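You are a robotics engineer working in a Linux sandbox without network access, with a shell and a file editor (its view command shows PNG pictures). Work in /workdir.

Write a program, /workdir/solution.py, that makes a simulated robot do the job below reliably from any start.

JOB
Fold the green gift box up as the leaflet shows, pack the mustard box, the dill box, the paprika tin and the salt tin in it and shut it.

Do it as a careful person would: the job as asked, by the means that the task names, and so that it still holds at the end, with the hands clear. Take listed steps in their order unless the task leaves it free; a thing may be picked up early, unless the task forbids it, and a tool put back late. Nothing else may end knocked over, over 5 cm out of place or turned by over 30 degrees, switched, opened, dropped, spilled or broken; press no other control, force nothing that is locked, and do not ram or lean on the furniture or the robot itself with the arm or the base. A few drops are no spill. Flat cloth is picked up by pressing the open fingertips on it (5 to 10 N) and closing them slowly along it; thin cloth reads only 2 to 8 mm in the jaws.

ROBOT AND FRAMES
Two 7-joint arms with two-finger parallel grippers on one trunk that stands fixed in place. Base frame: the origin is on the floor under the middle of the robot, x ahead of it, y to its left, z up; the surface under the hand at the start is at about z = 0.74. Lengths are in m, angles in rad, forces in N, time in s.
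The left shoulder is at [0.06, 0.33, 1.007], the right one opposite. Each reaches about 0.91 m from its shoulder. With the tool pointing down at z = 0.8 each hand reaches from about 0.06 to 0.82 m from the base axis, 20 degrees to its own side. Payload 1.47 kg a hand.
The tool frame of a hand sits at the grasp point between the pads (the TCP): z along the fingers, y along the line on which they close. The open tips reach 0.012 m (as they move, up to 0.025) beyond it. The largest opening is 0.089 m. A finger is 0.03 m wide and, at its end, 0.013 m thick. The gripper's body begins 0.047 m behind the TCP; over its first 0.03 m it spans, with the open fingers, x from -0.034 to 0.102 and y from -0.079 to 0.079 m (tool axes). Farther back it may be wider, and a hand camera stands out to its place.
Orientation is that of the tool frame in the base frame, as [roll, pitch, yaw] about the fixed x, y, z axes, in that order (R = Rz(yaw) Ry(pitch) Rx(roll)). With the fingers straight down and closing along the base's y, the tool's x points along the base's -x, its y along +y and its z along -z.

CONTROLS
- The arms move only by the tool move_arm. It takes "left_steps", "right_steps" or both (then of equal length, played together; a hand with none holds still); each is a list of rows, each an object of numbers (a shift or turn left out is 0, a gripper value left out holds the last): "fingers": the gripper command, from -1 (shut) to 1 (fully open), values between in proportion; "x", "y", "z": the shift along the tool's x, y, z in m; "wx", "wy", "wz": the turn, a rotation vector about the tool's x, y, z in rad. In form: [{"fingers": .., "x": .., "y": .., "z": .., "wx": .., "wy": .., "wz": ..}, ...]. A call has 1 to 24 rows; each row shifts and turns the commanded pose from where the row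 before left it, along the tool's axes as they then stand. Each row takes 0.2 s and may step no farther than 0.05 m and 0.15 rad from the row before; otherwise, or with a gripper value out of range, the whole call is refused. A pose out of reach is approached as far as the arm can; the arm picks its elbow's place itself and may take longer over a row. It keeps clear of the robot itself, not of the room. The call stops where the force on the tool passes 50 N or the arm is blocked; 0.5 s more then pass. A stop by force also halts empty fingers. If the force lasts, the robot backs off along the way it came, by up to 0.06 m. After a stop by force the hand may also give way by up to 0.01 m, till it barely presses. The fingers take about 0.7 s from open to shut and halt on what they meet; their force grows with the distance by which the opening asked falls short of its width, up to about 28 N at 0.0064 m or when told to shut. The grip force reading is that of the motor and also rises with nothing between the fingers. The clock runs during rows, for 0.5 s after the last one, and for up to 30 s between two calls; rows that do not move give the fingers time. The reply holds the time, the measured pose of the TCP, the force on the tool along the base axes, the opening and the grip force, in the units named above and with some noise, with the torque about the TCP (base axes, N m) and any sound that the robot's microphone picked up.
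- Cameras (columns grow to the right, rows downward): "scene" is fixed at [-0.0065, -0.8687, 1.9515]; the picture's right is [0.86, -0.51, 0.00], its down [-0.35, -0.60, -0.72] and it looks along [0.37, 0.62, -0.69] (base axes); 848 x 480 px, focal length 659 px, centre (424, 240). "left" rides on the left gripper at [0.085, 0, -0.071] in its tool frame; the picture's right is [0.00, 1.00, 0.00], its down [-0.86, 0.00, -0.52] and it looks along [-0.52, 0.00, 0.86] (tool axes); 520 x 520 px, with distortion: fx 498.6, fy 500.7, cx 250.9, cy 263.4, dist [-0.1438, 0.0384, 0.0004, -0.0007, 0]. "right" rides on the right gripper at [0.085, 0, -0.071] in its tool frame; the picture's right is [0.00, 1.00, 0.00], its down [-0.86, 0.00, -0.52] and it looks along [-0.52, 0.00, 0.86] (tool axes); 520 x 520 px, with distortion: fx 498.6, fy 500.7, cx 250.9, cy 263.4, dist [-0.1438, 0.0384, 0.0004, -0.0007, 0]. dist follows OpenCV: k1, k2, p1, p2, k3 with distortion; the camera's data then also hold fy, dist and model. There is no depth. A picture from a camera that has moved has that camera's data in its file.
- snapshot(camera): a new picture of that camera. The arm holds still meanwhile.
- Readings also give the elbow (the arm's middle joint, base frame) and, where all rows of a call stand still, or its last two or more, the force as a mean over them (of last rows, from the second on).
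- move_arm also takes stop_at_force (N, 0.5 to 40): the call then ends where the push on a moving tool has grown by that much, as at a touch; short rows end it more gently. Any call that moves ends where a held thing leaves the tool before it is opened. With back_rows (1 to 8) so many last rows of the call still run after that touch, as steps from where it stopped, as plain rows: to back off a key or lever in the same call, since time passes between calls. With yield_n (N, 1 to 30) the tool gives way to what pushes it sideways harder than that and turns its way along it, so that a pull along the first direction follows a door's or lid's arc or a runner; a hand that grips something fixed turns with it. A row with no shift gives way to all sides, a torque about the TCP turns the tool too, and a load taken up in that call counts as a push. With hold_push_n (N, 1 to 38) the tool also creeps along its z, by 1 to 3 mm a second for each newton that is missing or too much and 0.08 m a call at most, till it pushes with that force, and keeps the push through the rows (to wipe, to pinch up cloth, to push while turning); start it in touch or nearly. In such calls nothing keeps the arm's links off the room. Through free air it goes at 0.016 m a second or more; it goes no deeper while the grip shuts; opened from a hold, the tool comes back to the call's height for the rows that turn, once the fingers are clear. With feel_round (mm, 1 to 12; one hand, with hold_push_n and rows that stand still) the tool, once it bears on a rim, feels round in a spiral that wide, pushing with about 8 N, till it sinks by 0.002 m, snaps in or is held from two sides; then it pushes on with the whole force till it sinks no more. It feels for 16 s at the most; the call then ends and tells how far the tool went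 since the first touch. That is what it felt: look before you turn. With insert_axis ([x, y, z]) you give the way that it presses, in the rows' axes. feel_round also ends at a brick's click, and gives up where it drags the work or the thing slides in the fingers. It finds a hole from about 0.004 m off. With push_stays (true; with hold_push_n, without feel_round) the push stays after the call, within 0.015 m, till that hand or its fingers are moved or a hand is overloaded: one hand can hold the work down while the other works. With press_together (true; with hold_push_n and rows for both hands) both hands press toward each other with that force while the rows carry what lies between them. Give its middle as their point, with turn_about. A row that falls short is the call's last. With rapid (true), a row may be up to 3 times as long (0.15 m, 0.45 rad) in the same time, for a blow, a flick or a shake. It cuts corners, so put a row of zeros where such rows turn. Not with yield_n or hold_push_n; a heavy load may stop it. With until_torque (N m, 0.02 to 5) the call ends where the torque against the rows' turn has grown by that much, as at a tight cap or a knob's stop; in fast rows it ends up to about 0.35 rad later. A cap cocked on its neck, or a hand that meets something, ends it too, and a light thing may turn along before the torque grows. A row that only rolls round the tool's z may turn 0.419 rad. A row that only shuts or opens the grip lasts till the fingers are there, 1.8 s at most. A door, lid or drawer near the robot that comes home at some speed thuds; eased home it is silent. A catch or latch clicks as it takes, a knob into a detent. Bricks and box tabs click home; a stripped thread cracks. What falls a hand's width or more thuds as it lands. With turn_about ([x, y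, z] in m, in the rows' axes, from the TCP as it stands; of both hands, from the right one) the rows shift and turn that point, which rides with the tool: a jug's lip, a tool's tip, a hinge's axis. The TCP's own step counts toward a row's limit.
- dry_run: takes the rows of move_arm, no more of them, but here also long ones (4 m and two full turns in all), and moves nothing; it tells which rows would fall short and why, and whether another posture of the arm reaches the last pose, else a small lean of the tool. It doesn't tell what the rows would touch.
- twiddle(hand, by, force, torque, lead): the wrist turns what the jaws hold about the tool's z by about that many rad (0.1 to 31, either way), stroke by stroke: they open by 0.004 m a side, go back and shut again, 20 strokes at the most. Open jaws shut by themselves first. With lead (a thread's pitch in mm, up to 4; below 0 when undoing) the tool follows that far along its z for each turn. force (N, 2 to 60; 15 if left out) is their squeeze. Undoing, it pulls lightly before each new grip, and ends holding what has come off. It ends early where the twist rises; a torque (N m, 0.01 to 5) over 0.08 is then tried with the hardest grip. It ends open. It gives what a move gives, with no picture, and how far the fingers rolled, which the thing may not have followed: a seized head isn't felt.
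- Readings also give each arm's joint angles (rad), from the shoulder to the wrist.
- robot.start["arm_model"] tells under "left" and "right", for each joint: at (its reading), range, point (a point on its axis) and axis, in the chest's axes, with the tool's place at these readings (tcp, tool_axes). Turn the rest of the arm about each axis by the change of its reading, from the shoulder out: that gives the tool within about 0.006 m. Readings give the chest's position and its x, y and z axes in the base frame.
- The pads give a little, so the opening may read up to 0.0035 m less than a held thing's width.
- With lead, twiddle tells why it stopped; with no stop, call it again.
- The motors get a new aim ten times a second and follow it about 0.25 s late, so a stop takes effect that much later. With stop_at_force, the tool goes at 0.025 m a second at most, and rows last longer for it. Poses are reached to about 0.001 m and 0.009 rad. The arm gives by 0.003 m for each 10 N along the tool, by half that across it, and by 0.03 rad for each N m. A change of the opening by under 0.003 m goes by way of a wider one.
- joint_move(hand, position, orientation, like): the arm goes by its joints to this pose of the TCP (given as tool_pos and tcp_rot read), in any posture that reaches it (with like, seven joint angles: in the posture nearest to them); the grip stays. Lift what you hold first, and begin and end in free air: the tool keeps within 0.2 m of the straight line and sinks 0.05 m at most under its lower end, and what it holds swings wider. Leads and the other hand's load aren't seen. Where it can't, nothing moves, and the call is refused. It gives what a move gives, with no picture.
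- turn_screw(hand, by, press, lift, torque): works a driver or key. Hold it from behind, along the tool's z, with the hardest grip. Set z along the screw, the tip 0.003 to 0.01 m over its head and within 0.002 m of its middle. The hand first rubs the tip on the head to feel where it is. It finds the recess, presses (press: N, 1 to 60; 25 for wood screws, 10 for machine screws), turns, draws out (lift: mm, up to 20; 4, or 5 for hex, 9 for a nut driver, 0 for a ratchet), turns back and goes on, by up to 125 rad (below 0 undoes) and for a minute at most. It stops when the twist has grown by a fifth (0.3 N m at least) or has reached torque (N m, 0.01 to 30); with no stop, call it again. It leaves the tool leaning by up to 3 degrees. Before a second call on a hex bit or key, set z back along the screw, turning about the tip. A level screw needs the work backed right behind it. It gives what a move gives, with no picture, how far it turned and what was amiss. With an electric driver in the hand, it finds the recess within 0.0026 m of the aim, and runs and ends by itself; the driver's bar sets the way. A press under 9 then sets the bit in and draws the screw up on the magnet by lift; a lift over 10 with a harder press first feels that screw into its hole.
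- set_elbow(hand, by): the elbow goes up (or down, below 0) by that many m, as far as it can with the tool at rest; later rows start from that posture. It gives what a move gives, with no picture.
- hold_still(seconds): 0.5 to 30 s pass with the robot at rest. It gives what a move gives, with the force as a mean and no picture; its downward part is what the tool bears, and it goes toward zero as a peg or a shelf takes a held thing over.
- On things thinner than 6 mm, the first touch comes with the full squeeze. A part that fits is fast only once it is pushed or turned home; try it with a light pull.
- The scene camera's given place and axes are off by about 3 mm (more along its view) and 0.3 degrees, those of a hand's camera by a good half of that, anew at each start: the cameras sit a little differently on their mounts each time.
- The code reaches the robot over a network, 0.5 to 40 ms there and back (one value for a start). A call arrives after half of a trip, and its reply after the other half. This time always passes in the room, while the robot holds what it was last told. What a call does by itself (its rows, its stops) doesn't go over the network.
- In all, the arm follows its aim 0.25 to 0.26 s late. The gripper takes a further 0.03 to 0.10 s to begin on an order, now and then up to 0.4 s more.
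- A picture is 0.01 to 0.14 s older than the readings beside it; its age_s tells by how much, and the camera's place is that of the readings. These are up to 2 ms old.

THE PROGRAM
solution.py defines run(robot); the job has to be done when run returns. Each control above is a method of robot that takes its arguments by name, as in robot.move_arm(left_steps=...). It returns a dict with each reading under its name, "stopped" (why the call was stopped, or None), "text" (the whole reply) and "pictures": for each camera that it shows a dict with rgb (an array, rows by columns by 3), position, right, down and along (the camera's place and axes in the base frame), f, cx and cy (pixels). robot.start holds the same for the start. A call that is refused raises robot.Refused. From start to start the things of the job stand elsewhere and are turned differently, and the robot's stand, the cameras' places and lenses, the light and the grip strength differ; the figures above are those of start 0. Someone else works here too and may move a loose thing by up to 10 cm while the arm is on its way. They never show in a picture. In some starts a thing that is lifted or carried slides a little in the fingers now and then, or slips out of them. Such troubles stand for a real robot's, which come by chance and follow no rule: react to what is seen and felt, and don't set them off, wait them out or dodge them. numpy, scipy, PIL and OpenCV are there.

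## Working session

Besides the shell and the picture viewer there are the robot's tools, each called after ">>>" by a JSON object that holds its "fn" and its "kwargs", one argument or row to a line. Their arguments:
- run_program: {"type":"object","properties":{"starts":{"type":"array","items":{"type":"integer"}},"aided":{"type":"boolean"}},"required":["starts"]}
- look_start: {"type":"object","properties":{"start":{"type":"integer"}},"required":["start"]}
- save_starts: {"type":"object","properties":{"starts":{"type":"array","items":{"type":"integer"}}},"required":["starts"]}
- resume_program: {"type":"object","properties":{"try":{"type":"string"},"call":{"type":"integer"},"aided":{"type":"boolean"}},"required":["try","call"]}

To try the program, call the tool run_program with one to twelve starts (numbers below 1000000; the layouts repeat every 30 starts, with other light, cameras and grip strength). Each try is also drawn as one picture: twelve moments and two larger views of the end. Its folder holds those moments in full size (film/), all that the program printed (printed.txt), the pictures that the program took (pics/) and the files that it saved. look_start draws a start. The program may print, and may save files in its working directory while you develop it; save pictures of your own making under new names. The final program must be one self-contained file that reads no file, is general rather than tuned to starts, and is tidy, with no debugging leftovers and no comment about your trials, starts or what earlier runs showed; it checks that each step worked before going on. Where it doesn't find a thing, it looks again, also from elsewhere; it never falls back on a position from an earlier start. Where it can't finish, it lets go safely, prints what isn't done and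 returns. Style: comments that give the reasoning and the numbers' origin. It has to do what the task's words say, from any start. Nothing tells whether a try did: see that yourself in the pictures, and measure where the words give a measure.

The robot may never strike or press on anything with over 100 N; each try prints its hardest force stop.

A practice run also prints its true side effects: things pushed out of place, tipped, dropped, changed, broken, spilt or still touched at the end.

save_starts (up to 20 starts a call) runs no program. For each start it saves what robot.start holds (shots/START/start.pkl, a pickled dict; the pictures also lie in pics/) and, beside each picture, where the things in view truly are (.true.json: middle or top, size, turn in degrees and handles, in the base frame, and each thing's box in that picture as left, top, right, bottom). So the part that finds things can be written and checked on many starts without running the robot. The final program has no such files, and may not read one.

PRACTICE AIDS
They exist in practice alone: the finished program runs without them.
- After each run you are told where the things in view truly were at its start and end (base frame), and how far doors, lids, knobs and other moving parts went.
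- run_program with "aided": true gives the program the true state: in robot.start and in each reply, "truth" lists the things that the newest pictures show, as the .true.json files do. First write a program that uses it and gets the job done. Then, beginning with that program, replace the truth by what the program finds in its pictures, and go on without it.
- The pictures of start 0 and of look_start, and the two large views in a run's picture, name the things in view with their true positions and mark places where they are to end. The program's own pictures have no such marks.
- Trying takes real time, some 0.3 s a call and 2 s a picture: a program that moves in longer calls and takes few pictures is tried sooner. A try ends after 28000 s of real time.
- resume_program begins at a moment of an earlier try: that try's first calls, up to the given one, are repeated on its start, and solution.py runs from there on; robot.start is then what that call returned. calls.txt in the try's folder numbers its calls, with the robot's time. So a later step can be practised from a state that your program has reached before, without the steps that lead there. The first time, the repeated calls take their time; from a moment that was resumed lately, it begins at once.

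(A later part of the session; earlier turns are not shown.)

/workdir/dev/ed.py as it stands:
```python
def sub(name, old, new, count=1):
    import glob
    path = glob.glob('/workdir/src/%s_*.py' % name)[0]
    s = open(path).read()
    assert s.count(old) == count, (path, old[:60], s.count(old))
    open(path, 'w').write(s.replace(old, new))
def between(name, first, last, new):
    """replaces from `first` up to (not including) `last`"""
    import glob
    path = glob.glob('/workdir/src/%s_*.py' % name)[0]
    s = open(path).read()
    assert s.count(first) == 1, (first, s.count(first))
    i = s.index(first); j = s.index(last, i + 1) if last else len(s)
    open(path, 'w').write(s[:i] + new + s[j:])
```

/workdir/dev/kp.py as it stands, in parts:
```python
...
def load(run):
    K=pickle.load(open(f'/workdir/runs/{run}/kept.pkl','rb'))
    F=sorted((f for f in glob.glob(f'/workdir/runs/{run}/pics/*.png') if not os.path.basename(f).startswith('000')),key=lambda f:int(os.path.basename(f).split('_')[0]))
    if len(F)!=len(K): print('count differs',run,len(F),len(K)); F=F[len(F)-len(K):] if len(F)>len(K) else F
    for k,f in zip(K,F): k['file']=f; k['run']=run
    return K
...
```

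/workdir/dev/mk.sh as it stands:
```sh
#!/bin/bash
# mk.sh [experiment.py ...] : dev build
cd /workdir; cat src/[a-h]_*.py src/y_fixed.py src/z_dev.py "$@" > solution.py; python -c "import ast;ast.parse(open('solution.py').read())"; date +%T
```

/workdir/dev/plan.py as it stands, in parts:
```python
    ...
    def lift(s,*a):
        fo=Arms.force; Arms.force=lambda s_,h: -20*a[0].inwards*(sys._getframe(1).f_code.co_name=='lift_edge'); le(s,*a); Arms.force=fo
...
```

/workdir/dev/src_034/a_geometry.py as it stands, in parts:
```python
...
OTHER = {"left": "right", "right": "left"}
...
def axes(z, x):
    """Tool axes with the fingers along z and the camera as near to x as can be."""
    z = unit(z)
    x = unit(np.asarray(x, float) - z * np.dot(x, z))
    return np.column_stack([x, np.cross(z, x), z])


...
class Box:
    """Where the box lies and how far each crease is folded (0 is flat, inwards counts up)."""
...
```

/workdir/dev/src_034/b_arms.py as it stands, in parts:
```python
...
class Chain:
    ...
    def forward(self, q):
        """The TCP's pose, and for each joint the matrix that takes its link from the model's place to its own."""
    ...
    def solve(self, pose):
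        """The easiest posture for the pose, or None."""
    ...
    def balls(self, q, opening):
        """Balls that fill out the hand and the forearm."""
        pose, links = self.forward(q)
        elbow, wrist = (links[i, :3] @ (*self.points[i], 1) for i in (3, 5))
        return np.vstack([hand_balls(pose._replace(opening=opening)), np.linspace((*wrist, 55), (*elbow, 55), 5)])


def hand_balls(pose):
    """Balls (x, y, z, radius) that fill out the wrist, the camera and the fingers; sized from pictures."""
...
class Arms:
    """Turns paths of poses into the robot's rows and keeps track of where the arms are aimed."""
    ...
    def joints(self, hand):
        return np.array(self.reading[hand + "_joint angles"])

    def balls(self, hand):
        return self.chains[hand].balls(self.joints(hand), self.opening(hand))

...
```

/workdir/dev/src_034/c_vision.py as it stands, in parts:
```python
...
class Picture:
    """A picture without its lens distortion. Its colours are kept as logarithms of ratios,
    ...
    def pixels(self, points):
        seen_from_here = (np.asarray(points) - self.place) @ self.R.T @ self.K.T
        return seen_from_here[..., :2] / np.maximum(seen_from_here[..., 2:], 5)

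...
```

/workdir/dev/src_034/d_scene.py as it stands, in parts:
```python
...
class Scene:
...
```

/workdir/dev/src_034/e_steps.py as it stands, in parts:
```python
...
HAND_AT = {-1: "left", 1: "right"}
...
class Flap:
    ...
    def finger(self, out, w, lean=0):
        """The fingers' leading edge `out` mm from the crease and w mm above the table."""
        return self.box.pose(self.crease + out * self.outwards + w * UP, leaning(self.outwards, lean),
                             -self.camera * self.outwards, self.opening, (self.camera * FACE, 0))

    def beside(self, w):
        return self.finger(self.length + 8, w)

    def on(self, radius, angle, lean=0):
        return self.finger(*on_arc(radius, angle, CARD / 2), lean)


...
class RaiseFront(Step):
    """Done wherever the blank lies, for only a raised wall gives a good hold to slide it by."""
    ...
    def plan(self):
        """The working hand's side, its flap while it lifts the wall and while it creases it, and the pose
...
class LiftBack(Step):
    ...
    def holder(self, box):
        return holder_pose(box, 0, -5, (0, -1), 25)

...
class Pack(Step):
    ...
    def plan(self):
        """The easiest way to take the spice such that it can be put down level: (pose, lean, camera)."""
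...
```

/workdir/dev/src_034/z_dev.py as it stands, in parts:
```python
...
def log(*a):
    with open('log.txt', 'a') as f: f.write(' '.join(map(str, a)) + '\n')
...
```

```bash
cd /workdir; cat > dev/t_gap.py <<'EOF'
import sys,glob,pickle; sys.path.insert(0,'/workdir/dev')
import numpy as np
np.set_printoptions(precision=1,suppress=True,linewidth=160)
for f in sorted(glob.glob('/workdir/src/[a-h]_*.py')): exec(compile(open(f).read(),f,'exec'))
st=pickle.load(open('/workdir/shots/1/start.pkl','rb'))
class R: start=st
sc=Scene(R); S=pickle.load(open('/workdir/runs/034_start1/states.pkl','rb')); s=list(S.values())[0]
print(s)
sc.box=Box(*s['box']); sc.edge=s['edge']; sc.tray=s['tray']
step=RaiseFront(sc,1); side,lift,crease,holder=step.plan()
ch=sc.arms.chains; h=HAND_AT[side]; o=OTHER[h]
qh=ch[o].solve(holder); print('holder',holder.p,holder.R[:,2],qh)
def pts(c,q):
    pose,links=c.forward(q); return [links[i,:3]@(*c.points[i],1) for i in (1,3,5,6)]
print(pts(ch[o],qh))
for p in [lift.beside(60),lift.beside(0),lift.on(60,41),lift.finger(25,36),lift.finger(0,44),lift.on(46,100),crease.on(48,120),crease.finger(-62,28)]:
    q=ch[h].solve(p); A,B=ch[h].balls(q,0),ch[o].balls(qh,0)
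    d=np.linalg.norm(A[:,None,:3]-B[None,:,:3],axis=2)-A[:,3:]-B[:,3]; i,j=np.unravel_index(d.argmin(),d.shape)
    print(p.p,'gap %.0f'%d.min(),i,j,len(A),q,pts(ch[h],q)[1:])
EOF
OMP_NUM_THREADS=1 python dev/t_gap.py
```

```text
{'box': (np.float64(493.9098896892704), np.float64(259.4427722541382), np.float64(-69.78244674238645), {}), 'edge': np.float64(384.0), 'tray': array([ 537.4, -258.8,   69. ]), 'spices': {'mustard box': array([ 483.8, -295.6,   71. ]), 'dill box': array([ 596.3, -216.1,   71. ]), 'paprika tin': array([ 524.3, -189.1,   62. ]), 'salt tin': array([ 553.1, -326.5,   62. ])}, 'shifts': {'left': array([3.4, 0.9, 0.2]), 'right': array([-0.8, -1.9, -5.7]), 'scene': array([0., 0., 0.])}, 'busy': set(), 'left': 15, 'holding': {}}
holder [513.2 309.2 771.7] [-0.5 -0.2 -0.8] [-0.   0.6  0.   1.7  0.2  1.3  0.2]
[array([  59.8,  329.9, 1007. ]), array([ 276.4,  337.8, 1211.1]), array([ 571. ,  348.7, 1020.3]), array([587.7, 336.6, 898.8])]
[353.4 234.3 824.5] gap 41 1 21 24 [ 1.1  0.7  0.   1.4 -0.   1.  -2.4] [array([ 166.7, -124.9, 1194.4]), array([ 318.4,  166.9, 1071.3]), array([353.5, 234.4, 974.3])]
[353.4 234.3 764.5] gap 77 1 21 24 [ 1.1  0.8 -0.   1.5 -0.   0.9 -2.4] [array([ 174.3, -110.2, 1171.8]), array([ 318.4,  166.9, 1011.3]), array([353.5, 234.4, 914.3])]
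[374.8 242.2 804.2] gap 38 1 21 24 [ 1.1  0.8 -0.   1.3 -0.   1.  -2.4] [array([ 179.3, -113.1, 1172.2]), array([ 338.2,  175.6, 1051. ]), array([374.8, 242.2, 954. ])]
[394.7 249.6 800.5] gap 30 1 21 24 [ 1.   0.9  0.   1.2 -0.   1.  -2.4] [array([ 189.4, -105.9, 1154. ]), array([ 356.7,  183.7, 1047.3]), array([394.8, 249.6, 950.3])]
[418.2 258.2 808.5] gap 15 1 21 24 [ 1.   1.   0.   1.1 -0.   1.1 -2.5] [array([ 200.4,  -99.4, 1132.1]), array([ 378.7,  193.3, 1055.3]), array([418.2, 258.2, 958.3])]
[424.3 260.4 811.6] gap 11 1 21 24 [ 1.   1.   0.   1.  -0.   1.2 -2.5] [array([ 203.4,  -97.6, 1125.3]), array([ 384.4,  195.8, 1058.3]), array([424.3, 260.5, 961.4])]
[461.9 205.  808.3] gap 44 1 20 24 [ 0.9  0.9  0.   1.2 -0.   1.1 -2.6] [array([ 214.4, -124.4, 1156.9]), array([ 416.3,  144.3, 1055.1]), array([462. , 205.1, 958.1])]
[498.8 218.6 792.5] gap 20 16 2 24 [ 0.9  1.1  0.   0.9 -0.   1.2 -2.6] [array([ 235.8, -110.3, 1103.9]), array([ 451.4,  159.3, 1039.3]), array([498.9, 218.6, 942.3])]
```

View /workdir/runs/034_start1/film/11_104s.png

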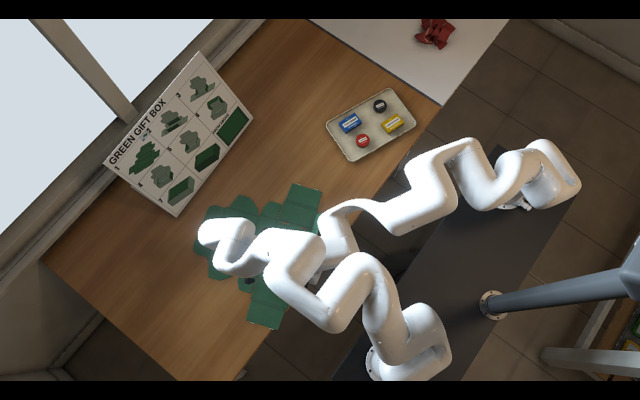

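```bash
cd /workdir; cat > dev/t_arm.py <<'EOF'
import sys,glob,pickle; sys.path.insert(0,'/workdir/dev')
import numpy as np
from PIL import Image
for f in sorted(glob.glob('/workdir/src/[a-h]_*.py')): exec(compile(open(f).read(),f,'exec'))
ims=[]
for s in (1,7):
    st=pickle.load(open(f'/workdir/shots/{s}/start.pkl','rb'))
    class R: start=st
    A=Arms(R); d=st['pictures']['scene']; P=Picture(d,np.zeros((0,4)),np.zeros(3)); im=cv2.resize(np.uint8(P.rgb.clip(0,255)),None,fx=1.5,fy=1.5)
    for h in OTHER:
        c=A.chains[h]; q=A.joints(h); pose,links=c.forward(q)
        for b in A.balls(h):
            z=(b[:3]-P.place)@P.R[2]; cv2.circle(im,tuple((1.5*P.pixels(b[:3])).round().astype(int).tolist()),round(1.5*b[3]*d['f']/z),(255,0,0),1)
        for i in (3,5):
            p=links[i,:3]@(*c.points[i],1); a=links[i,:3,:3]@c.axes[i]
            cv2.arrowedLine(im,*(tuple((1.5*P.pixels(x)).round().astype(int).tolist()) for x in (p,p+100*a)),(0,0,255),2)
    ims.append(im[100:,250:])
Image.fromarray(np.vstack(ims)).save('/workdir/dev/m.png')
EOF
OMP_NUM_THREADS=1 python dev/t_arm.py
```

```text
(no output)
```

View /workdir/dev/m.png

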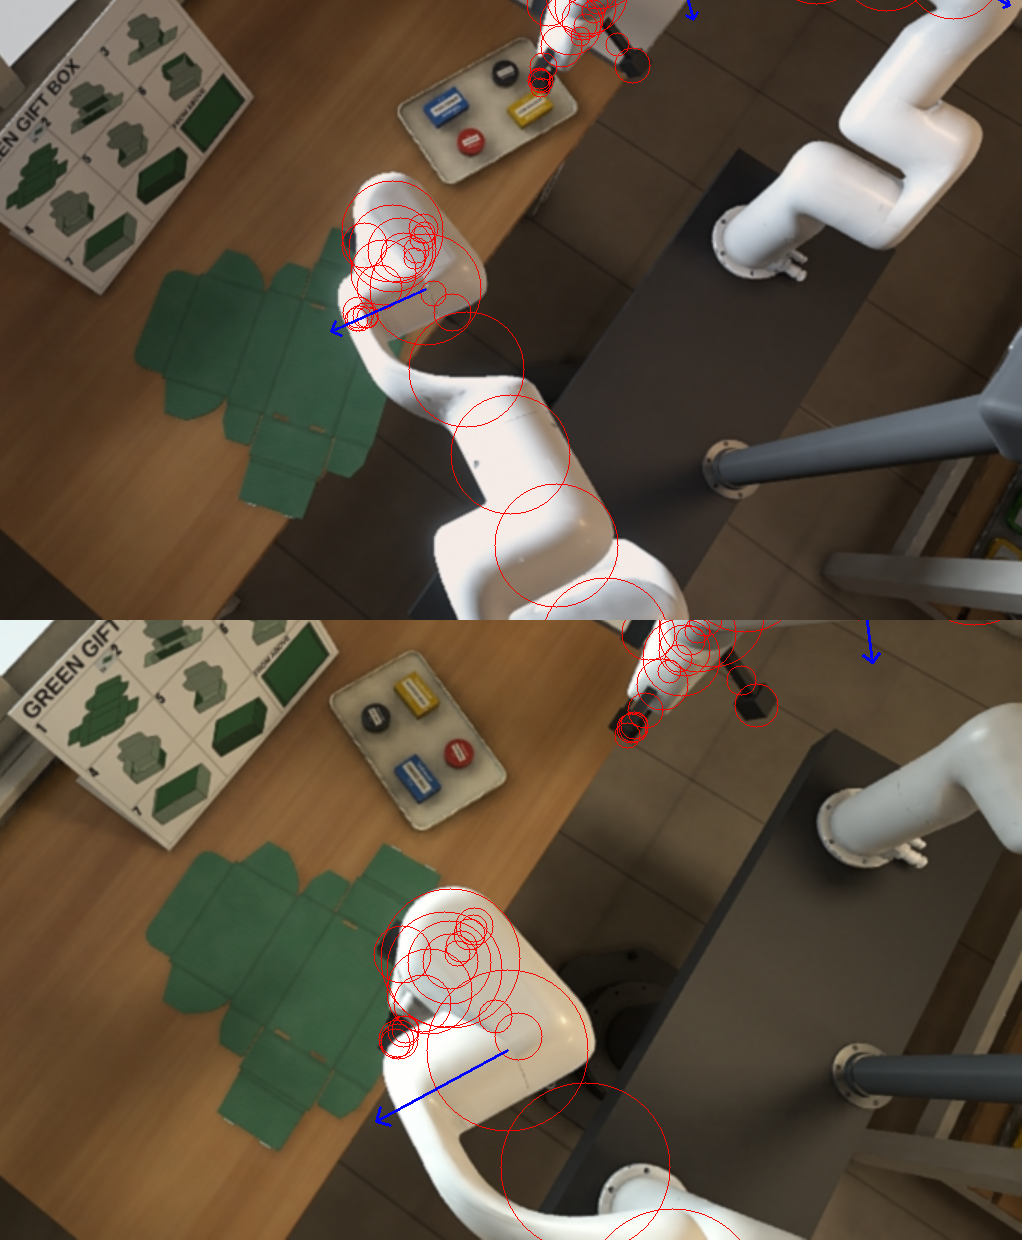

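```bash
cd /workdir/dev; cat > /tmp/e.py <<'EOF'
from ed import *
between('b','    def balls(self, q, opening):','\n\ndef hand_balls','''    def balls(self, q, opening):
        """Balls that fill out the hand and the forearm. That runs along the fifth joint's axis, and
        is cranked to the side at both ends; sized from pictures."""
        pose, links = self.forward(q)
        elbow, wrist = (links[i, :3] @ (*self.points[i], 1) for i in (3, 5))
        elbow_axis, along, wrist_axis = (links[i, :3, :3] @ self.axes[i] for i in (3, 4, 5))
        crank = wrist + along * ((elbow - wrist) @ along)
        middles = [*np.linspace(wrist, crank, 6), elbow, elbow + 75 * elbow_axis, (2 * crank + wrist) / 3 + 45 * elbow_axis,
                   wrist + 45 * wrist_axis, (3 * wrist + crank) / 4 + 35 * wrist_axis]
        return np.vstack([hand_balls(pose._replace(opening=opening)), np.c_[middles, np.full(len(middles), 55)]])
''')
EOF
python /tmp/e.py; cd ..; OMP_NUM_THREADS=1 python dev/t_arm.py; OMP_NUM_THREADS=1 python dev/t_gap.py | tail -10
```

```text
holder [513.2 309.2 771.7] [-0.5 -0.2 -0.8] [-0.   0.6  0.   1.7  0.2  1.3  0.2]
[array([  59.8,  329.9, 1007. ]), array([ 276.4,  337.8, 1211.1]), array([ 571. ,  348.7, 1020.3]), array([587.7, 336.6, 898.8])]
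[353.4 234.3 824.5] gap 41 1 21 24 [ 1.1  0.7  0.   1.4 -0.   1.  -2.4] [array([ 166.7, -124.9, 1194.4]), array([ 318.4,  166.9, 1071.3]), array([353.5, 234.4, 974.3])]
[353.4 234.3 764.5] gap 77 1 21 24 [ 1.1  0.8 -0.   1.5 -0.   0.9 -2.4] [array([ 174.3, -110.2, 1171.8]), array([ 318.4,  166.9, 1011.3]), array([353.5, 234.4, 914.3])]
[374.8 242.2 804.2] gap 38 1 21 24 [ 1.1  0.8 -0.   1.3 -0.   1.  -2.4] [array([ 179.3, -113.1, 1172.2]), array([ 338.2,  175.6, 1051. ]), array([374.8, 242.2, 954. ])]
[394.7 249.6 800.5] gap 30 1 21 24 [ 1.   0.9  0.   1.2 -0.   1.  -2.4] [array([ 189.4, -105.9, 1154. ]), array([ 356.7,  183.7, 1047.3]), array([394.8, 249.6, 950.3])]
[418.2 258.2 808.5] gap 15 1 21 24 [ 1.   1.   0.   1.1 -0.   1.1 -2.5] [array([ 200.4,  -99.4, 1132.1]), array([ 378.7,  193.3, 1055.3]), array([418.2, 258.2, 958.3])]
[424.3 260.4 811.6] gap 11 1 21 24 [ 1.   1.   0.   1.  -0.   1.2 -2.5] [array([ 203.4,  -97.6, 1125.3]), array([ 384.4,  195.8, 1058.3]), array([424.3, 260.5, 961.4])]
[461.9 205.  808.3] gap 44 1 20 24 [ 0.9  0.9  0.   1.2 -0.   1.1 -2.6] [array([ 214.4, -124.4, 1156.9]), array([ 416.3,  144.3, 1055.1]), array([462. , 205.1, 958.1])]
[498.8 218.6 792.5] gap 20 16 2 24 [ 0.9  1.1  0.   0.9 -0.   1.2 -2.6] [array([ 235.8, -110.3, 1103.9]), array([ 451.4,  159.3, 1039.3]), array([498.9, 218.6, 942.3])]Traceback (most recent call last):
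  File "/tmp/e.py", line 1, in <module>
    from ed import *
ModuleNotFoundError: No module named 'ed'
```

View /workdir/dev/m.png

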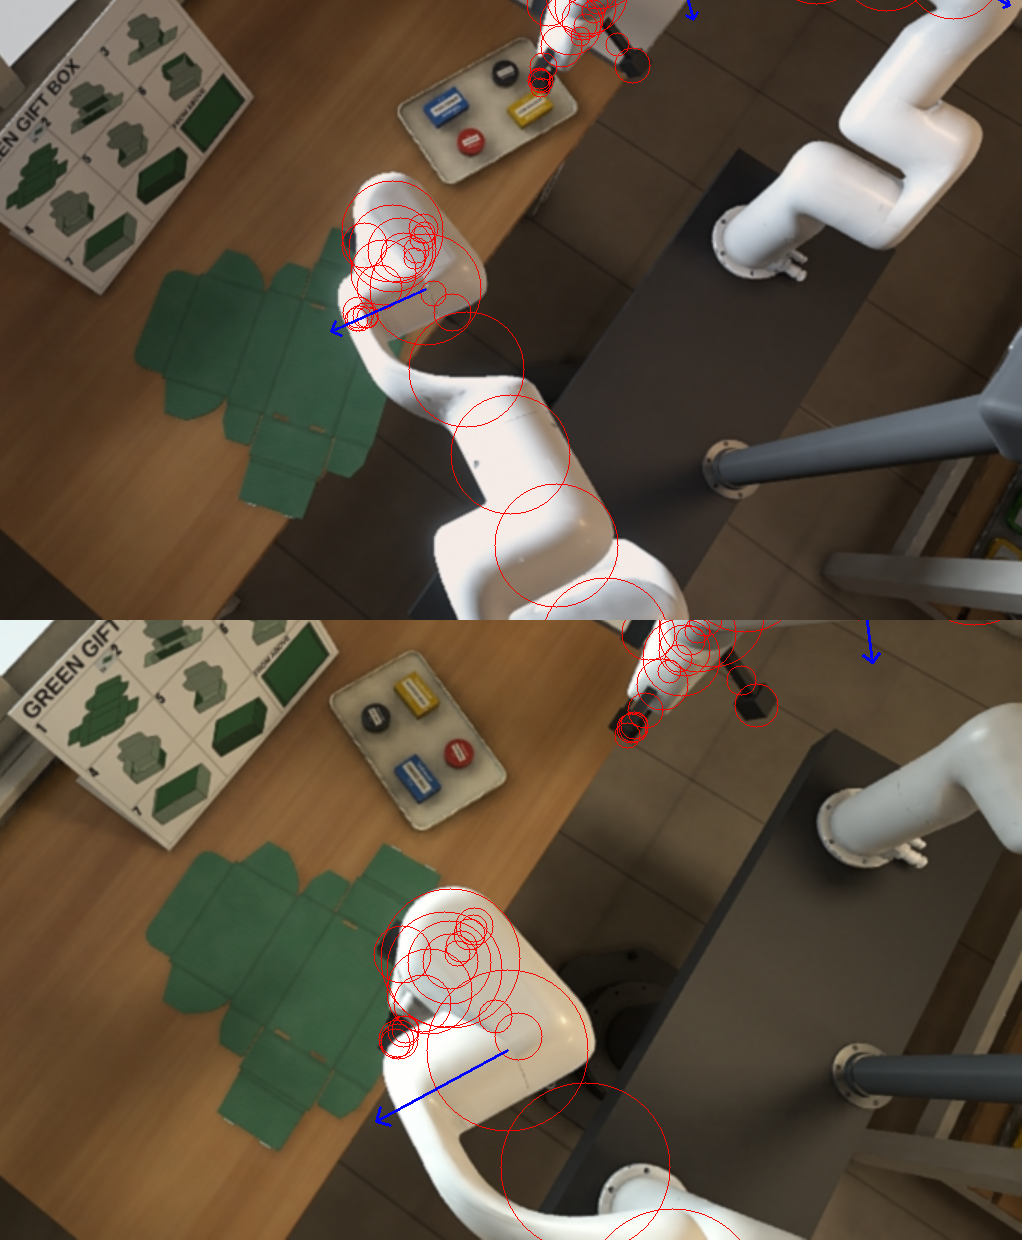

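```bash
cd /workdir; export PYTHONPATH=/workdir/dev; cp src/b_arms.py /tmp/b_old.py; python /tmp/e.py; sed -i 's|^step=RaiseFront(sc,1); side,lift,crease,holder=step.plan()|new=Chain.balls; G=dict(globals()); exec(open("/tmp/b_old.py").read(),G); Chain.balls=G["Chain"].balls\nstep=RaiseFront(sc,1); side,lift,crease,holder=step.plan(); Chain.balls=new|' dev/t_gap.py; OMP_NUM_THREADS=1 python dev/t_gap.py | tail -8 | cut -c1-60; (time dev/pl.sh $(seq 0 29)) 2>&1 | cut -c1-250
```

```text
Traceback (most recent call last):
  File "/workdir/dev/plan.py", line 4, in <module>
    from fake import Fake
  File "/workdir/dev/fake.py", line 2, in <module>
    import pickle, numpy as np, cv2, json, glob, os, sys
ModuleNotFoundError: No module named 'cv2'
Traceback (most recent call last):
  File "/workdir/dev/plan.py", line 4, in <module>
    from fake import Fake
  File "/workdir/dev/fake.py", line 2, in <module>
    import pickle, numpy as np, cv2, json, glob, os, sys
ModuleNotFoundError: No module named 'cv2'
Traceback (most recent call last):
  File "/workdir/dev/plan.py", line 4, in <module>
    from fake import Fake
  File "/workdir/dev/fake.py", line 2, in <module>
    import pickle, numpy as np, cv2, json, glob, os, sys
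ModuleNotFoundError: No module named 'cv2'
Traceback (most recent call last):
  File "/workdir/dev/plan.py", line 4, in <module>
    from fake import Fake
  File "/workdir/dev/fake.py", line 2, in <module>
    import pickle, numpy as np, cv2, json, glob, os, sys
ModuleNotFoundError: No module named 'cv2'
Traceback (most recent call last):
  File "/workdir/dev/plan.py", line 4, in <module>
    from fake import Fake
  File "/workdir/dev/fake.py", line 2, in <module>
    import pickle, numpy as np, cv2, json, glob, os, sys
ModuleNotFoundError: No module named 'cv2'
Traceback (most recent call last):
  File "/workdir/dev/plan.py", line 4, in <module>
    from fake import Fake
  File "/workdir/dev/fake.py", line 2, in <module>
    import pickle, numpy as np, cv2, json, glob, os, sys
ModuleNotFoundError: No module named 'cv2'
Traceback (most recent call last):
  File "/workdir/dev/plan.py", line 4, in <module>
    from fake import Fake
  File "/workdir/dev/fake.py", line 2, in <module>
    import pickle, numpy as np, cv2, json, glob, os, sys
ModuleNotFoundError: No module named 'cv2'
Traceback (most recent call last):
  File "/workdir/dev/plan.py", line 4, in <module>
    from fake import Fake
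  File "/workdir/dev/fake.py", line 2, in <module>
    import pickle, numpy as np, cv2, json, glob, os, sys
ModuleNotFoundError: No module named 'cv2'
Traceback (most recent call last):
  File "/workdir/dev/plan.py", line 4, in <module>
    from fake import Fake
  File "/workdir/dev/fake.py", line 2, in <module>
    import pickle, numpy as np, cv2, json, glob, os, sys
ModuleNotFoundError: No module named 'cv2'
Traceback (most recent call last):
  File "/workdir/dev/plan.py", line 4, in <module>
    from fake import Fake
  File "/workdir/dev/fake.py", line 2, in <module>
    import pickle, numpy as np, cv2, json, glob, os, sys
ModuleNotFoundError: No module named 'cv2'
Traceback (most recent call last):
  File "/workdir/dev/plan.py", line 4, in <module>
    from fake import Fake
  File "/workdir/dev/fake.py", line 2, in <module>
    import pickle, numpy as np, cv2, json, glob, os, sys
ModuleNotFoundError: No module named 'cv2'
Traceback (most recent call last):
  File "/workdir/dev/plan.py", line 4, in <module>
    from fake import Fake
  File "/workdir/dev/fake.py", line 2, in <module>
    import pickle, numpy as np, cv2, json, glob, os, sys
ModuleNotFoundError: No module named 'cv2'
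Traceback (most recent call last):
  File "/workdir/dev/plan.py", line 4, in <module>
    from fake import Fake
  File "/workdir/dev/fake.py", line 2, in <module>
    import pickle, numpy as np, cv2, json, glob, os, sys
ModuleNotFoundError: No module named 'cv2'
Traceback (most recent call last):
  File "/workdir/dev/plan.py", line 4, in <module>
    from fake import Fake
  File "/workdir/dev/fake.py", line 2, in <module>
    import pickle, numpy as np, cv2, json, glob, os, sys
ModuleNotFoundError: No module named 'cv2'
Traceback (most recent call last):
  File "/workdir/dev/plan.py", line 4, in <module>
    from fake import Fake
  File "/workdir/dev/fake.py", line 2, in <module>
    import pickle, numpy as np, cv2, json, glob, os, sys
ModuleNotFoundError: No module named 'cv2'
Traceback (most recent call last):
  File "/workdir/dev/plan.py", line 4, in <module>
    from fake import Fake
  File "/workdir/dev/fake.py", line 2, in <module>
    import pickle, numpy as np, cv2, json, glob, os, sys
ModuleNotFoundError: No module named 'cv2'
Traceback (most recent call last):
  File "/workdir/dev/plan.py", line 4, in <module>
    from fake import Fake
  File "/workdir/dev/fake.py", line 2, in <module>
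    import pickle, numpy as np, cv2, json, glob, os, sys
ModuleNotFoundError: No module named 'cv2'
Traceback (most recent call last):
  File "/workdir/dev/plan.py", line 4, in <module>
    from fake import Fake
  File "/workdir/dev/fake.py", line 2, in <module>
    import pickle, numpy as np, cv2, json, glob, os, sys
ModuleNotFoundError: No module named 'cv2'
Traceback (most recent call last):
  File "/workdir/dev/plan.py", line 4, in <module>
    from fake import Fake
  File "/workdir/dev/fake.py", line 2, in <module>
    import pickle, numpy as np, cv2, json, glob, os, sys
ModuleNotFoundError: No module named 'cv2'
Traceback (most recent call last):
  File "/workdir/dev/plan.py", line 4, in <module>
    from fake import Fake
  File "/workdir/dev/fake.py", line 2, in <module>
    import pickle, numpy as np, cv2, json, glob, os, sys
ModuleNotFoundError: No module named 'cv2'
Traceback (most recent call last):
  File "/workdir/dev/plan.py", line 4, in <module>
    from fake import Fake
  File "/workdir/dev/fake.py", line 2, in <module>
    import pickle, numpy as np, cv2, json, glob, os, sys
ModuleNotFoundError: No module named 'cv2'
Traceback (most recent call last):
  File "/workdir/dev/plan.py", line 4, in <module>
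    from fake import Fake
  File "/workdir/dev/fake.py", line 2, in <module>
    import pickle, numpy as np, cv2, json, glob, os, sys
ModuleNotFoundError: No module named 'cv2'
Traceback (most recent call last):
  File "/workdir/dev/plan.py", line 4, in <module>
    from fake import Fake
  File "/workdir/dev/fake.py", line 2, in <module>
    import pickle, numpy as np, cv2, json, glob, os, sys
ModuleNotFoundError: No module named 'cv2'
Traceback (most recent call last):
  File "/workdir/dev/plan.py", line 4, in <module>
    from fake import Fake
  File "/workdir/dev/fake.py", line 2, in <module>
    import pickle, numpy as np, cv2, json, glob, os, sys
ModuleNotFoundError: No module named 'cv2'
Traceback (most recent call last):
  File "/workdir/dev/plan.py", line 4, in <module>
    from fake import Fake
  File "/workdir/dev/fake.py", line 2, in <module>
    import pickle, numpy as np, cv2, json, glob, os, sys
ModuleNotFoundError: No module named 'cv2'
Traceback (most recent call last):
  File "/workdir/dev/plan.py", line 4, in <module>
    from fake import Fake
  File "/workdir/dev/fake.py", line 2, in <module>
    import pickle, numpy as np, cv2, json, glob, os, sys
ModuleNotFoundError: No module named 'cv2'
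Traceback (most recent call last):
  File "/workdir/dev/plan.py", line 4, in <module>
    from fake import Fake
  File "/workdir/dev/fake.py", line 2, in <module>
    import pickle, numpy as np, cv2, json, glob, os, sys
ModuleNotFoundError: No module named 'cv2'
Traceback (most recent call last):
  File "/workdir/dev/plan.py", line 4, in <module>
    from fake import Fake
  File "/workdir/dev/fake.py", line 2, in <module>
    import pickle, numpy as np, cv2, json, glob, os, sys
ModuleNotFoundError: No module named 'cv2'
Traceback (most recent call last):
  File "/workdir/dev/plan.py", line 4, in <module>
    from fake import Fake
  File "/workdir/dev/fake.py", line 2, in <module>
    import pickle, numpy as np, cv2, json, glob, os, sys
ModuleNotFoundError: No module named 'cv2'
Traceback (most recent call last):
  File "/workdir/dev/plan.py", line 4, in <module>
    from fake import Fake
  File "/workdir/dev/fake.py", line 2, in <module>
    import pickle, numpy as np, cv2, json, glob, os, sys
ModuleNotFoundError: No module named 'cv2'

real	0m3.033s
user	0m4.575s
sys	0m0.935sTraceback (most recent call last):
  File "/workdir/dev/t_gap.py", line 4, in <module>
    for f in sorted(glob.glob('/workdir/src/[a-h]_*.py')): exec(compile(open(f).read(),f,'exec'))
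                                                           ~~~~^^^^^^^^^^^^^^^^^^^^^^^^^^^^^^^^^^
  File "/workdir/src/a_geometry.py", line 7, in <module>
    import cv2
ModuleNotFoundError: No module named 'cv2'
```

```bash
cd /workdir; grep -c crank src/b_arms.py; OMP_NUM_THREADS=1 python dev/t_gap.py | tail -8 | cut -c1-60; (time dev/pl.sh $(seq 0 29)) 2>&1 | cut -c1-200 | sed 's/\[[0-9]*s\]//g'
```

```text
4
[353.4 234.3 824.5] gap 73 1 22 30 [ 1.1  0.7  0.   1.4 -0. 
[353.4 234.3 764.5] gap 101 2 2 30 [ 1.1  0.8 -0.   1.5 -0. 
[374.8 242.2 804.2] gap 65 1 21 30 [ 1.1  0.8 -0.   1.3 -0. 
[394.7 249.6 800.5] gap 52 1 21 30 [ 1.   0.9  0.   1.2 -0. 
[418.2 258.2 808.5] gap 30 1 21 30 [ 1.   1.   0.   1.1 -0. 
[424.3 260.4 811.6] gap 25 1 21 30 [ 1.   1.   0.   1.  -0. 
[461.9 205.  808.3] gap 52 2 2 30 [ 0.9  0.9  0.   1.2 -0.  
[498.8 218.6 792.5] gap 20 16 2 30 [ 0.9  1.1  0.   0.9 -0. 
0 t647 cpu34 l a45>40 c1 H(65,29) az30 l40 c1 LiftBa-1@95,140,0 FoldEa-1@95,340,-90 Pack+1@95,140,-90 m18/g7 d0/g5 p0/g6 s0/g10 shut0 
  jump right [ 0.442 -0.245  1.064] [-1.43  0.44  1.    0.05  0.61 -0.21 -0.49]
1 t663 cpu34 r a-25>40 c-1 H(-40,22) az90 l32 c1 LiftBa-1@95,140,-0 FoldEa-1@95,300,-90 Pack+1@95,140,-90 m0/g6 d0/g6 p0/g10 s0/g18 shut0 
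2 t648 cpu33 l a45>40 c1 H(65,29) az30 l40 c1 LiftBa-1@95,140,-0 FoldEa-1@95,240,-90 Pack+1@95,140,-90 m0/g6 d0/g6 p0/g6 s0/g6 shut0 
3 t665 cpu28 l a45>-40 c-1 H(53,23) az60 l25 c1 LiftBa-1@95,140,-0 FoldEa-1@95,320,-90 Pack+1@95,140,-90 m0/g6 d0/g6 p0/g7 s0/g7 shut0 
4 t663 cpu32 r a45>-40 c-1 H(48,28) az30 l25 c1 LiftBa-1@95,140,0 FoldEa-1@95,300,-90 Pack+1@95,140,-90 m0/g5 d0/g6 p0/g20 s0/g11 shut0 
5 t647 cpu28 r a-45>40 c-1 H(-60,21) az90 l25 c1 LiftBa-1@95,140,0 FoldEa-1@95,140,-90 m0/g6 d0/g6 p0/g10 s0/g11 shut0 
6 t648 cpu30 drag r a25>-40 c1 H(34,25) az60 l40 c1 LiftBa-1@95,140,0 FoldEa-1@95,160,-90 m0/g6 d0/g6 p0/g18 s-12/g22 shut0 
  jump left [0.47  0.28  1.028] [-1.18  0.25  0.99 -0.01  0.38 -0.07 -0.23]
7 t629 cpu22 l a25>-40 c1 H(64,38) az-15 l40 c1 LiftBa-1@95,180,-0 FoldEa-1@75,280,-90 Pack+1@95,200,-90 m18/g7 d-12/g5 p0/g8 s18/g14 shut55 
  jump right [ 0.409 -0.279  1.069] [-1.34  0.41  0.87  0.05  0.61 -0.24 -0.55]
8 t634 cpu28 l a45>40 c1 H(65,29) az30 l40 c1 LiftBa-1@95,140,0 FoldEa-1@75,140,-90 m0/g6 d0/g6 p0/g28 s0/g17 shut0 
9 t632 cpu26 r a-45>40 c-1 H(-53,23) az120 l25 c1 LiftBa-1@95,140,0 FoldEa-1@95,160,-90 m0/g5 d18/g7 p18/g7 s0/g7 shut0 
10 t650 cpu25 l a25>-40 c1 H(62,35) az0 l32 c1 LiftBa-1@95,140,-0 FoldEa-1@75,200,-90 LiftSi+1@95,180,-105 Pack+1@95,100,-90 m0/g6 d18/g8 p18/g11 s0/g7 shut55 
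  jump right [ 0.456 -0.263  0.984] [-1.18  0.22  1.01  0.02  0.42 -0.07 -0.24]
11 t653 cpu34 l a45>-40 c-1 H(60,21) az90 l25 c1 LiftBa-1@95,140,0 FoldEa-1@95,300,-90 Pack+1@95,140,-90 m0/g6 d0/g6 p0/g8 s0/g6 shut0 
  jump right [ 0.455 -0.203  0.992] [-1.36  0.35  1.14  0.03  0.52 -0.12 -0.38]
  jump left [0.482 0.244 1.   ] [-1.37  0.34  1.18  0.    0.46 -0.1  -0.28]
12 t660 cpu31 r a-45>40 c-1 H(-34,24) az120 l32 c1 LiftBa-1@95,140,0 FoldEa-1@95,320,-90 Pack+1@95,140,-90 m18/g5 d0/g6 p0/g11 s0/g6 shut0 
13 t646 cpu28 l a25>-40 c1 H(62,35) az-0 l32 c1 LiftBa-1@95,140,0 FoldEa-1@95,300,-90 Pack+1@95,140,-90 m0/g5 d0/g5 p0/g22 s0/g28 shut0 
14 t628 cpu20 l a45>40 c1 H(65,29) az30 l40 c1 LiftBa-1@95,140,0 FoldEa-1@95,180,-90 m0/g6 d-12/g7 p18/g24 s-12/g22 shut0 
  jump right [ 0.507 -0.174  0.971] [ 1.4  -0.53 -1.66  0.04  0.57 -0.15 -0.37]
15 t617 cpu24 l a45>40 c1 H(65,29) az30 l40 c1 LiftBa-1@95,140,0 FoldEa-1@75,180,-90 m0/g6 d18/g7 p18/g6 s-12/g8 shut0 
16 t659 cpu34 r a45>-40 c-1 H(48,28) az30 l25 c1 LiftBa-1@95,140,0 FoldEa-1@95,320,-90 Pack+1@95,140,-90 m0/g6 d0/g6 p0/g7 s0/g16 shut0 
17 t627 cpu25 l a45>40 c1 H(65,29) az30 l40 c1 LiftBa-1@95,140,0 FoldEa-1@95,140,-90 m0/g6 d0/g6 p0/g6 s0/g6 shut0 
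18 t652 cpu29 r a-45>40 c-1 H(-29,29) az150 l32 c1 LiftBa-1@95,140,0 FoldEa-1@75,140,-90 m0/g6 d0/g6 p0/g7 s-12/g6 shut55 
  jump right [ 0.473 -0.238  1.016] [-1.41  0.37  1.15  0.03  0.52 -0.13 -0.38]
19 t655 cpu33 l a45>40 c1 H(65,29) az30 l40 c1 LiftBa-1@95,140,0 FoldEa-1@95,300,-90 Pack+1@95,140,-90 m0/g6 d0/g6 p0/g10 s0/g10 shut0 
  UNREACHABLE right [ 0.432 -0.315  1.05 ] [-1.12 -0.65  0.88  2.14  0.49  1.47  2.73]
20 t644 cpu25 r a-25>40 c-1 H(-53,23) az120 l25 c1 LiftBa-1@95,140,-0 FoldEa-1@95,140,-90 m0/g6 d0/g6 p0/g12 s0/g6 shut0 
21 t641 cpu28 r a-45>40 c-1 H(-60,21) az90 l25 c1 LiftBa-1@95,140,0 FoldEa-1@95,140,-90 m0/g6 d18/g7 p18/g10 s0/g7 shut0 
22 t663 cpu29 r a-45>40 c-1 H(-53,23) az120 l25 c1 LiftBa-1@95,140,0 FoldEa-1@95,240,-90 Pack+1@95,140,-90 m0/g6 d0/g6 p0/g7 s0/g7 shut0 
23 t619 cpu19 l a25>-40 c1 H(62,35) az0 l32 c1 LiftBa-1@95,140,0 FoldEa-1@95,140,-90 m0/g6 d18/g7 p0/g11 s0/g20 shut0 
  UNREACHABLE left [0.565 0.203 0.991] [ 2.24 -0.65 -1.66  1.79 -0.67  1.34 -2.41]
  UNREACHABLE left [0.568 0.21  1.01 ] [ 2.24 -0.65 -1.66  1.79 -0.67  1.34 -2.41]
  jump left [0.547 0.254 1.201] [-1.92  0.55  1.66 -0.19  0.33  0.07  1.53]
24 t655 cpu30 l a25>-40 c1 H(62,35) az0 l32 c1 LiftBa-1@95,140,0 FoldEa-1@95,320,-90 Pack+1@95,140,-90 m0/g6 d0/g5 p0/g29 s0/g19 shut0 
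25 t702 cpu32 drag l a25>-40 c1 H(64,38) az-15 l40 c1 LiftBa-1@95,160,0 FoldEa-1@95,300,-75 FoldEa+1@75,300,-90 LiftSi+1@95,380,-90 RollSi+1@75,180,-90 m18/g8 d18/g7 p18/g12 s1
26 t662 cpu34 l a-45>40 c-1 H(-53,23) az120 l25 c1 LiftBa-1@95,140,-0 FoldEa-1@95,300,-90 Pack+1@95,140,-90 m0/g6 d0/g6 p0/g13 s0/g7 shut0 
27 t639 cpu23 l a25>-40 c1 H(64,38) az-15 l40 c1 LiftBa-1@95,180,0 FoldEa-1@95,260,-90 Pack+1@95,140,-90 m0/g6 d0/g5 p18/g8 s0/g10 shut0 
28 t663 cpu33 r a-25>40 c-1 H(-29,29) az150 l32 c1 LiftBa-1@95,140,-0 FoldEa-1@95,300,-90 Pack+1@95,140,-90 m0/g6 d0/g6 p0/g7 s0/g7 shut0 
29 t631 cpu27 r a-45>-40 c1 H(-65,29) az150 l40 c1 LiftBa-1@95,140,-0 FoldEa-1@95,100,-90 m18/g8 d0/g6 p0/g12 s0/g7 shut55 

real	7m21.046s
user	14m20.543s
sys	0m3.613s
```

```bash
cd /workdir; cat > dev/x_probe.py <<'EOF'


def experiment(spy):
    arms = Arms(spy); r = spy.r
    out = dict(left=arms.joints('left'), right=arms.joints('right'), aim=dict((h, tuple(arms.aim[h])) for h in OTHER), probes=[])
    log('Q', out['left'].tolist(), out['right'].tolist(), spy.start['left_elbow'], spy.start['right_elbow'])
    R = arms.aim['right'].R
    ways = [[(0,0,0),d] for d in [(200,0,0),(0,200,0),(0,0,200),(100,100,0),(100,0,100),(0,100,100),(-100,200,0),(200,-60,0)]]
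    ways += [[(-80,0,0),(0,200,0)], [(-150,0,0),(0,260,0)], [(-150,0,100),(0,260,0)], [(0,-100,0),(200,0,0)], [(0,-100,100),(220,0,0)], [(60,-120,0),(0,240,0)], [(120,-160,40),(0,240,0)], [(-60,0,0),(0,0,260)]]
    for first, d in ways:
        rows = [dict(zip('xyz', (R.T @ first / 1000).tolist()))] + [dict(zip('xyz', (R.T @ d / 23000).tolist()))] * 23
        t = r.dry_run(right_steps=rows)['text']
        out['probes'].append((first, d, t)); log('P', first, d, t[:230].replace('\n', ' '))
    pickle.dump(out, open('probe.pkl', 'wb'))
EOF
dev/mk.sh dev/x_probe.py
```

```text
18:12:52
```

>>> {"fn": "resume_program", "kwargs": {
  "try": "034_start1",
  "call": 42
}}

```text
start 1: the program ran to its end; ended at 103 s after 16 calls; force stops 0; side effects: gift box is still touched; gift box front is still touched; picture: runs/035_start1/film.png
truly, at the start (base frame, m): green gift box middle [0.494, 0.258, 0.741], turned -70.0 degrees; mustard box middle [0.482, -0.303, 0.753], turned 72.0 degrees; green gift box inside top [0.498, 0.26, 0.743], turned -70.0 degrees; dill box middle [0.596, -0.218, 0.753], turned 72.0 degrees; paprika tin middle [0.525, -0.191, 0.753], turned 63.0 degrees; salt tin middle [0.553, -0.33, 0.753], turned 63.0 degrees; green gift box right front ear middle [0.455, 0.116, 0.741], turned to -0.0 degrees (shut 90.0, open 0.0); green gift box front wall middle [0.413, 0.228, 0.741], turned to 0.0 degrees (shut 90.0, open 0.0); green gift box right outer wall middle [0.539, 0.137, 0.741], turned to -0.0 degrees (shut 90.0, open 0.0); green gift box right wall top middle [0.551, 0.105, 0.741], turned to 0.0 degrees (shut 90.0, open 0.0); seasoning tray middle [0.539, -0.26, 0.746], turned 69.0 degrees; green gift box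 right inner wall middle [0.562, 0.074, 0.741], turned to 0.0 degrees (shut 90.0, open 0.0); green gift box right back ear middle [0.616, 0.175, 0.741], turned to 0.0 degrees (shut 90.0, open 0.0); green gift box back wall middle [0.576, 0.288, 0.741], turned to -0.0 degrees (shut 90.0, open 0.0); green gift box left front ear middle [0.373, 0.341, 0.741], turned to -0.0 degrees (shut 90.0, open 0.0); green gift box left outer wall middle [0.45, 0.379, 0.741], turned to -0.0 degrees (shut 90.0, open 0.0)
truly, at the end (base frame, m): green gift box middle [0.495, 0.258, 0.741], turned -70.0 degrees; mustard box middle [0.482, -0.303, 0.753], turned 72.0 degrees; green gift box inside top [0.499, 0.26, 0.743], turned -70.0 degrees; dill box middle [0.596, -0.218, 0.753], turned 72.0 degrees; paprika tin middle [0.525, -0.191, 0.753], turned 63.0 degrees; salt tin middle [0.553, -0.33, 0.753], turned 63.0 degrees; green gift box front wall middle [0.421, 0.231, 0.762], turned to 41.6 degrees (shut 90.0, open 0.0); green gift box back wall middle [0.577, 0.288, 0.741], turned to 0.0 degrees (shut 90.0, open 0.0); green gift box left outer wall middle [0.45, 0.379, 0.742], turned to 0.0 degrees (shut 90.0, open 0.0); green gift box left back ear middle [0.534, 0.4, 0.742], turned to 0.0 degrees (shut 90.0, open 0.0); green gift box left front ear middle [0.38, 0.344, 0.761], turned to 0.0 degrees (shut 90.0, open 0.0); green gift box left wall top middle [0.439, 0.411, 0.742], turned to -0.0 degrees (shut 90.0, open 0.0); green gift box lid middle [0.657, 0.318, 0.742], turned to -0.0 degrees (shut 90.0, open 0.0); green gift box right front ear middle [0.463, 0.119, 0.761], turned to -0.0 degrees (shut 90.0, open 0.0); green gift box left lid wing middle [0.619, 0.421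, 0.742], turned to 0.0 degrees (shut 90.0, open 0.0); green gift box left inner wall middle [0.427, 0.442, 0.742], turned to -0.0 degrees (shut 90.0, open 0.0)
truly, parts that move: green gift box right front ear turns from 90 (shut) to 0 (open) degrees: -0 at the start, -0 to -0 on the way, -0 at the end; green gift box front wall turns from 90 (shut) to 0 (open) degrees: 0 at the start, 0 to 41.6 on the way, 41.6 at the end; green gift box right outer wall turns from 90 (shut) to 0 (open) degrees: -0 at the start, -0 to -0 on the way, -0 at the end; green gift box right wall top turns from 90 (shut) to 0 (open) degrees: 0 at the start, 0 to 0 on the way, 0 at the end; green gift box right inner wall turns from 90 (shut) to 0 (open) degrees: 0 at the start, 0 to 0 on the way, 0 at the end; green gift box right back ear turns from 90 (shut) to 0 (open) degrees: 0 at the start, 0 to 0 on the way, 0 at the end; green gift box back wall turns from 90 (shut) to 0 (open) degrees: -0 at the start, -0 to -0 on the way, 0 at the end; green gift box left front ear turns from 90 (shut) to 0 (open) degrees: -0 at the start, -0 to -0 on the way, 0 at the end
```

```bash
cd /workdir; grep -E "^(Q|P)" runs/035_start1/log.txt | cut -c1-260
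```

```text
Q [0.38, 0.689, -0.501, 1.744, 0.456, 1.356, 0.016] [1.14, 0.834, -0.106, 1.311, 0.098, 1.014, -2.482] [0.2765, 0.2706, 1.2039] [0.17, -0.1009, 1.166]
P (0, 0, 0) (200, 0, 0) right hand would fall short: row 6, 7, 8, 9, 10, 11, 12, 13, 14, 15, 16, 17, 18, 19, 20, 21, 22, 23, 24 (row 6: the arm would meet the other arm; short by 0.003 m and 0.0 rad; no clear posture reaches the last pose from here; it d
P (0, 0, 0) (0, 200, 0) right hand would fall short: row 10, 11, 12, 13, 14, 15, 16, 17, 18, 19, 20, 21, 22, 23, 24 (row 10: the arm is stretched; short by 0.005 m and 0.0 rad; no clear posture reaches the last pose from here)
P (0, 0, 0) (0, 0, 200) right hand would fall short: row 3, 4, 5, 6, 7, 8, 9, 10, 11, 12, 13, 14, 15, 16, 17, 18, 19, 20, 21, 22, 23, 24 (row 3: the arm would meet the other arm; short by 0.004 m and 0.0 rad; no clear posture reaches the last pose from h
P (0, 0, 0) (100, 100, 0) right hand would fall short: row 6, 7, 8, 9, 10, 11, 12, 13, 14, 15, 16, 17, 18, 19, 20, 21, 22, 23, 24 (row 6: the arm would meet the other arm; short by 0.006 m and 0.0 rad; no clear posture reaches the last pose from here)
P (0, 0, 0) (100, 0, 100) right hand would fall short: row 4, 5, 6, 7, 8, 9, 10, 11, 12, 13, 14, 15, 16, 17, 18, 19, 20, 21, 22, 23, 24 (row 4: the arm would meet the other arm; short by 0.005 m and 0.0 rad; no clear posture reaches the last pose from here
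P (0, 0, 0) (0, 100, 100) right hand would fall short: row 4, 5, 6, 7, 8, 9, 10, 11, 12, 13, 14, 15, 16, 17, 18, 19, 20, 21, 22, 23, 24 (row 4: the arm would meet the other arm; short by 0.005 m and 0.0 rad; no clear posture reaches the last pose from here
P (0, 0, 0) (-100, 200, 0) right hand would fall short: row 13, 14, 15, 16, 17, 18, 19, 20, 21, 22, 23, 24 (row 13: the arm is stretched; short by 0.009 m and 0.0 rad; no clear posture reaches the last pose from here)
P (0, 0, 0) (200, -60, 0) right hand would fall short: row 23, 24 (row 23: the arm is stretched; short by 0.007 m and 0.0 rad; no clear posture reaches the last pose from here; it does with the tool turned by [0.244, -0.105, 0.0] rad about the base axes)
P (-80, 0, 0) (0, 200, 0) right hand would fall short: row 14, 15, 16, 17, 18, 19, 20, 21, 22, 23, 24 (row 14: the arm is stretched; short by 0.006 m and 0.0 rad; no clear posture reaches the last pose from here)
P (-150, 0, 0) (0, 260, 0) right hand would fall short: row 12, 13, 14, 15, 16, 17, 18, 19, 20, 21, 22, 23, 24 (row 12: the arm would meet the other arm; short by 0.012 m and 0.0 rad; no clear posture reaches the last pose from here)
P (-150, 0, 100) (0, 260, 0) right hand would fall short: row 1, 2, 3, 4, 5, 6, 7, 8, 9, 10, 11, 12, 13, 14, 15, 16, 17, 18, 19, 20, 21, 22, 23, 24 (row 1: the arm would meet the other arm; short by 0.085 m and 0.0 rad; no clear posture reaches the last pose 
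P (0, -100, 0) (200, 0, 0) every row is in reach
P (0, -100, 100) (220, 0, 0) right hand would fall short: row 23, 24 (row 23: the arm is stretched; short by 0.004 m and 0.0 rad; no clear posture reaches the last pose from here; it does with the tool turned by [0.244, -0.105, 0.0] rad about the base axes)
P (60, -120, 0) (0, 240, 0) right hand would fall short: row 12, 13, 14, 15, 16, 17, 18, 19, 20, 21, 22, 23, 24 (row 12: the arm would meet the other arm; short by 0.005 m and 0.0 rad; no clear posture reaches the last pose from here)
P (120, -160, 40) (0, 240, 0) right hand would fall short: row 15, 16, 17, 18, 19, 20, 21, 22, 23, 24 (row 15: the arm would meet the other arm; short by 0.011 m and 0.0 rad; no clear posture reaches the last pose from here)
P (-60, 0, 0) (0, 0, 260) right hand would fall short: row 7, 8, 9, 10, 11, 12, 13, 14, 15, 16, 17, 18, 19, 20, 21, 22, 23, 24 (row 7: the arm would meet the other arm; short by 0.013 m and 0.0 rad; no clear posture reaches the last pose from here)
```

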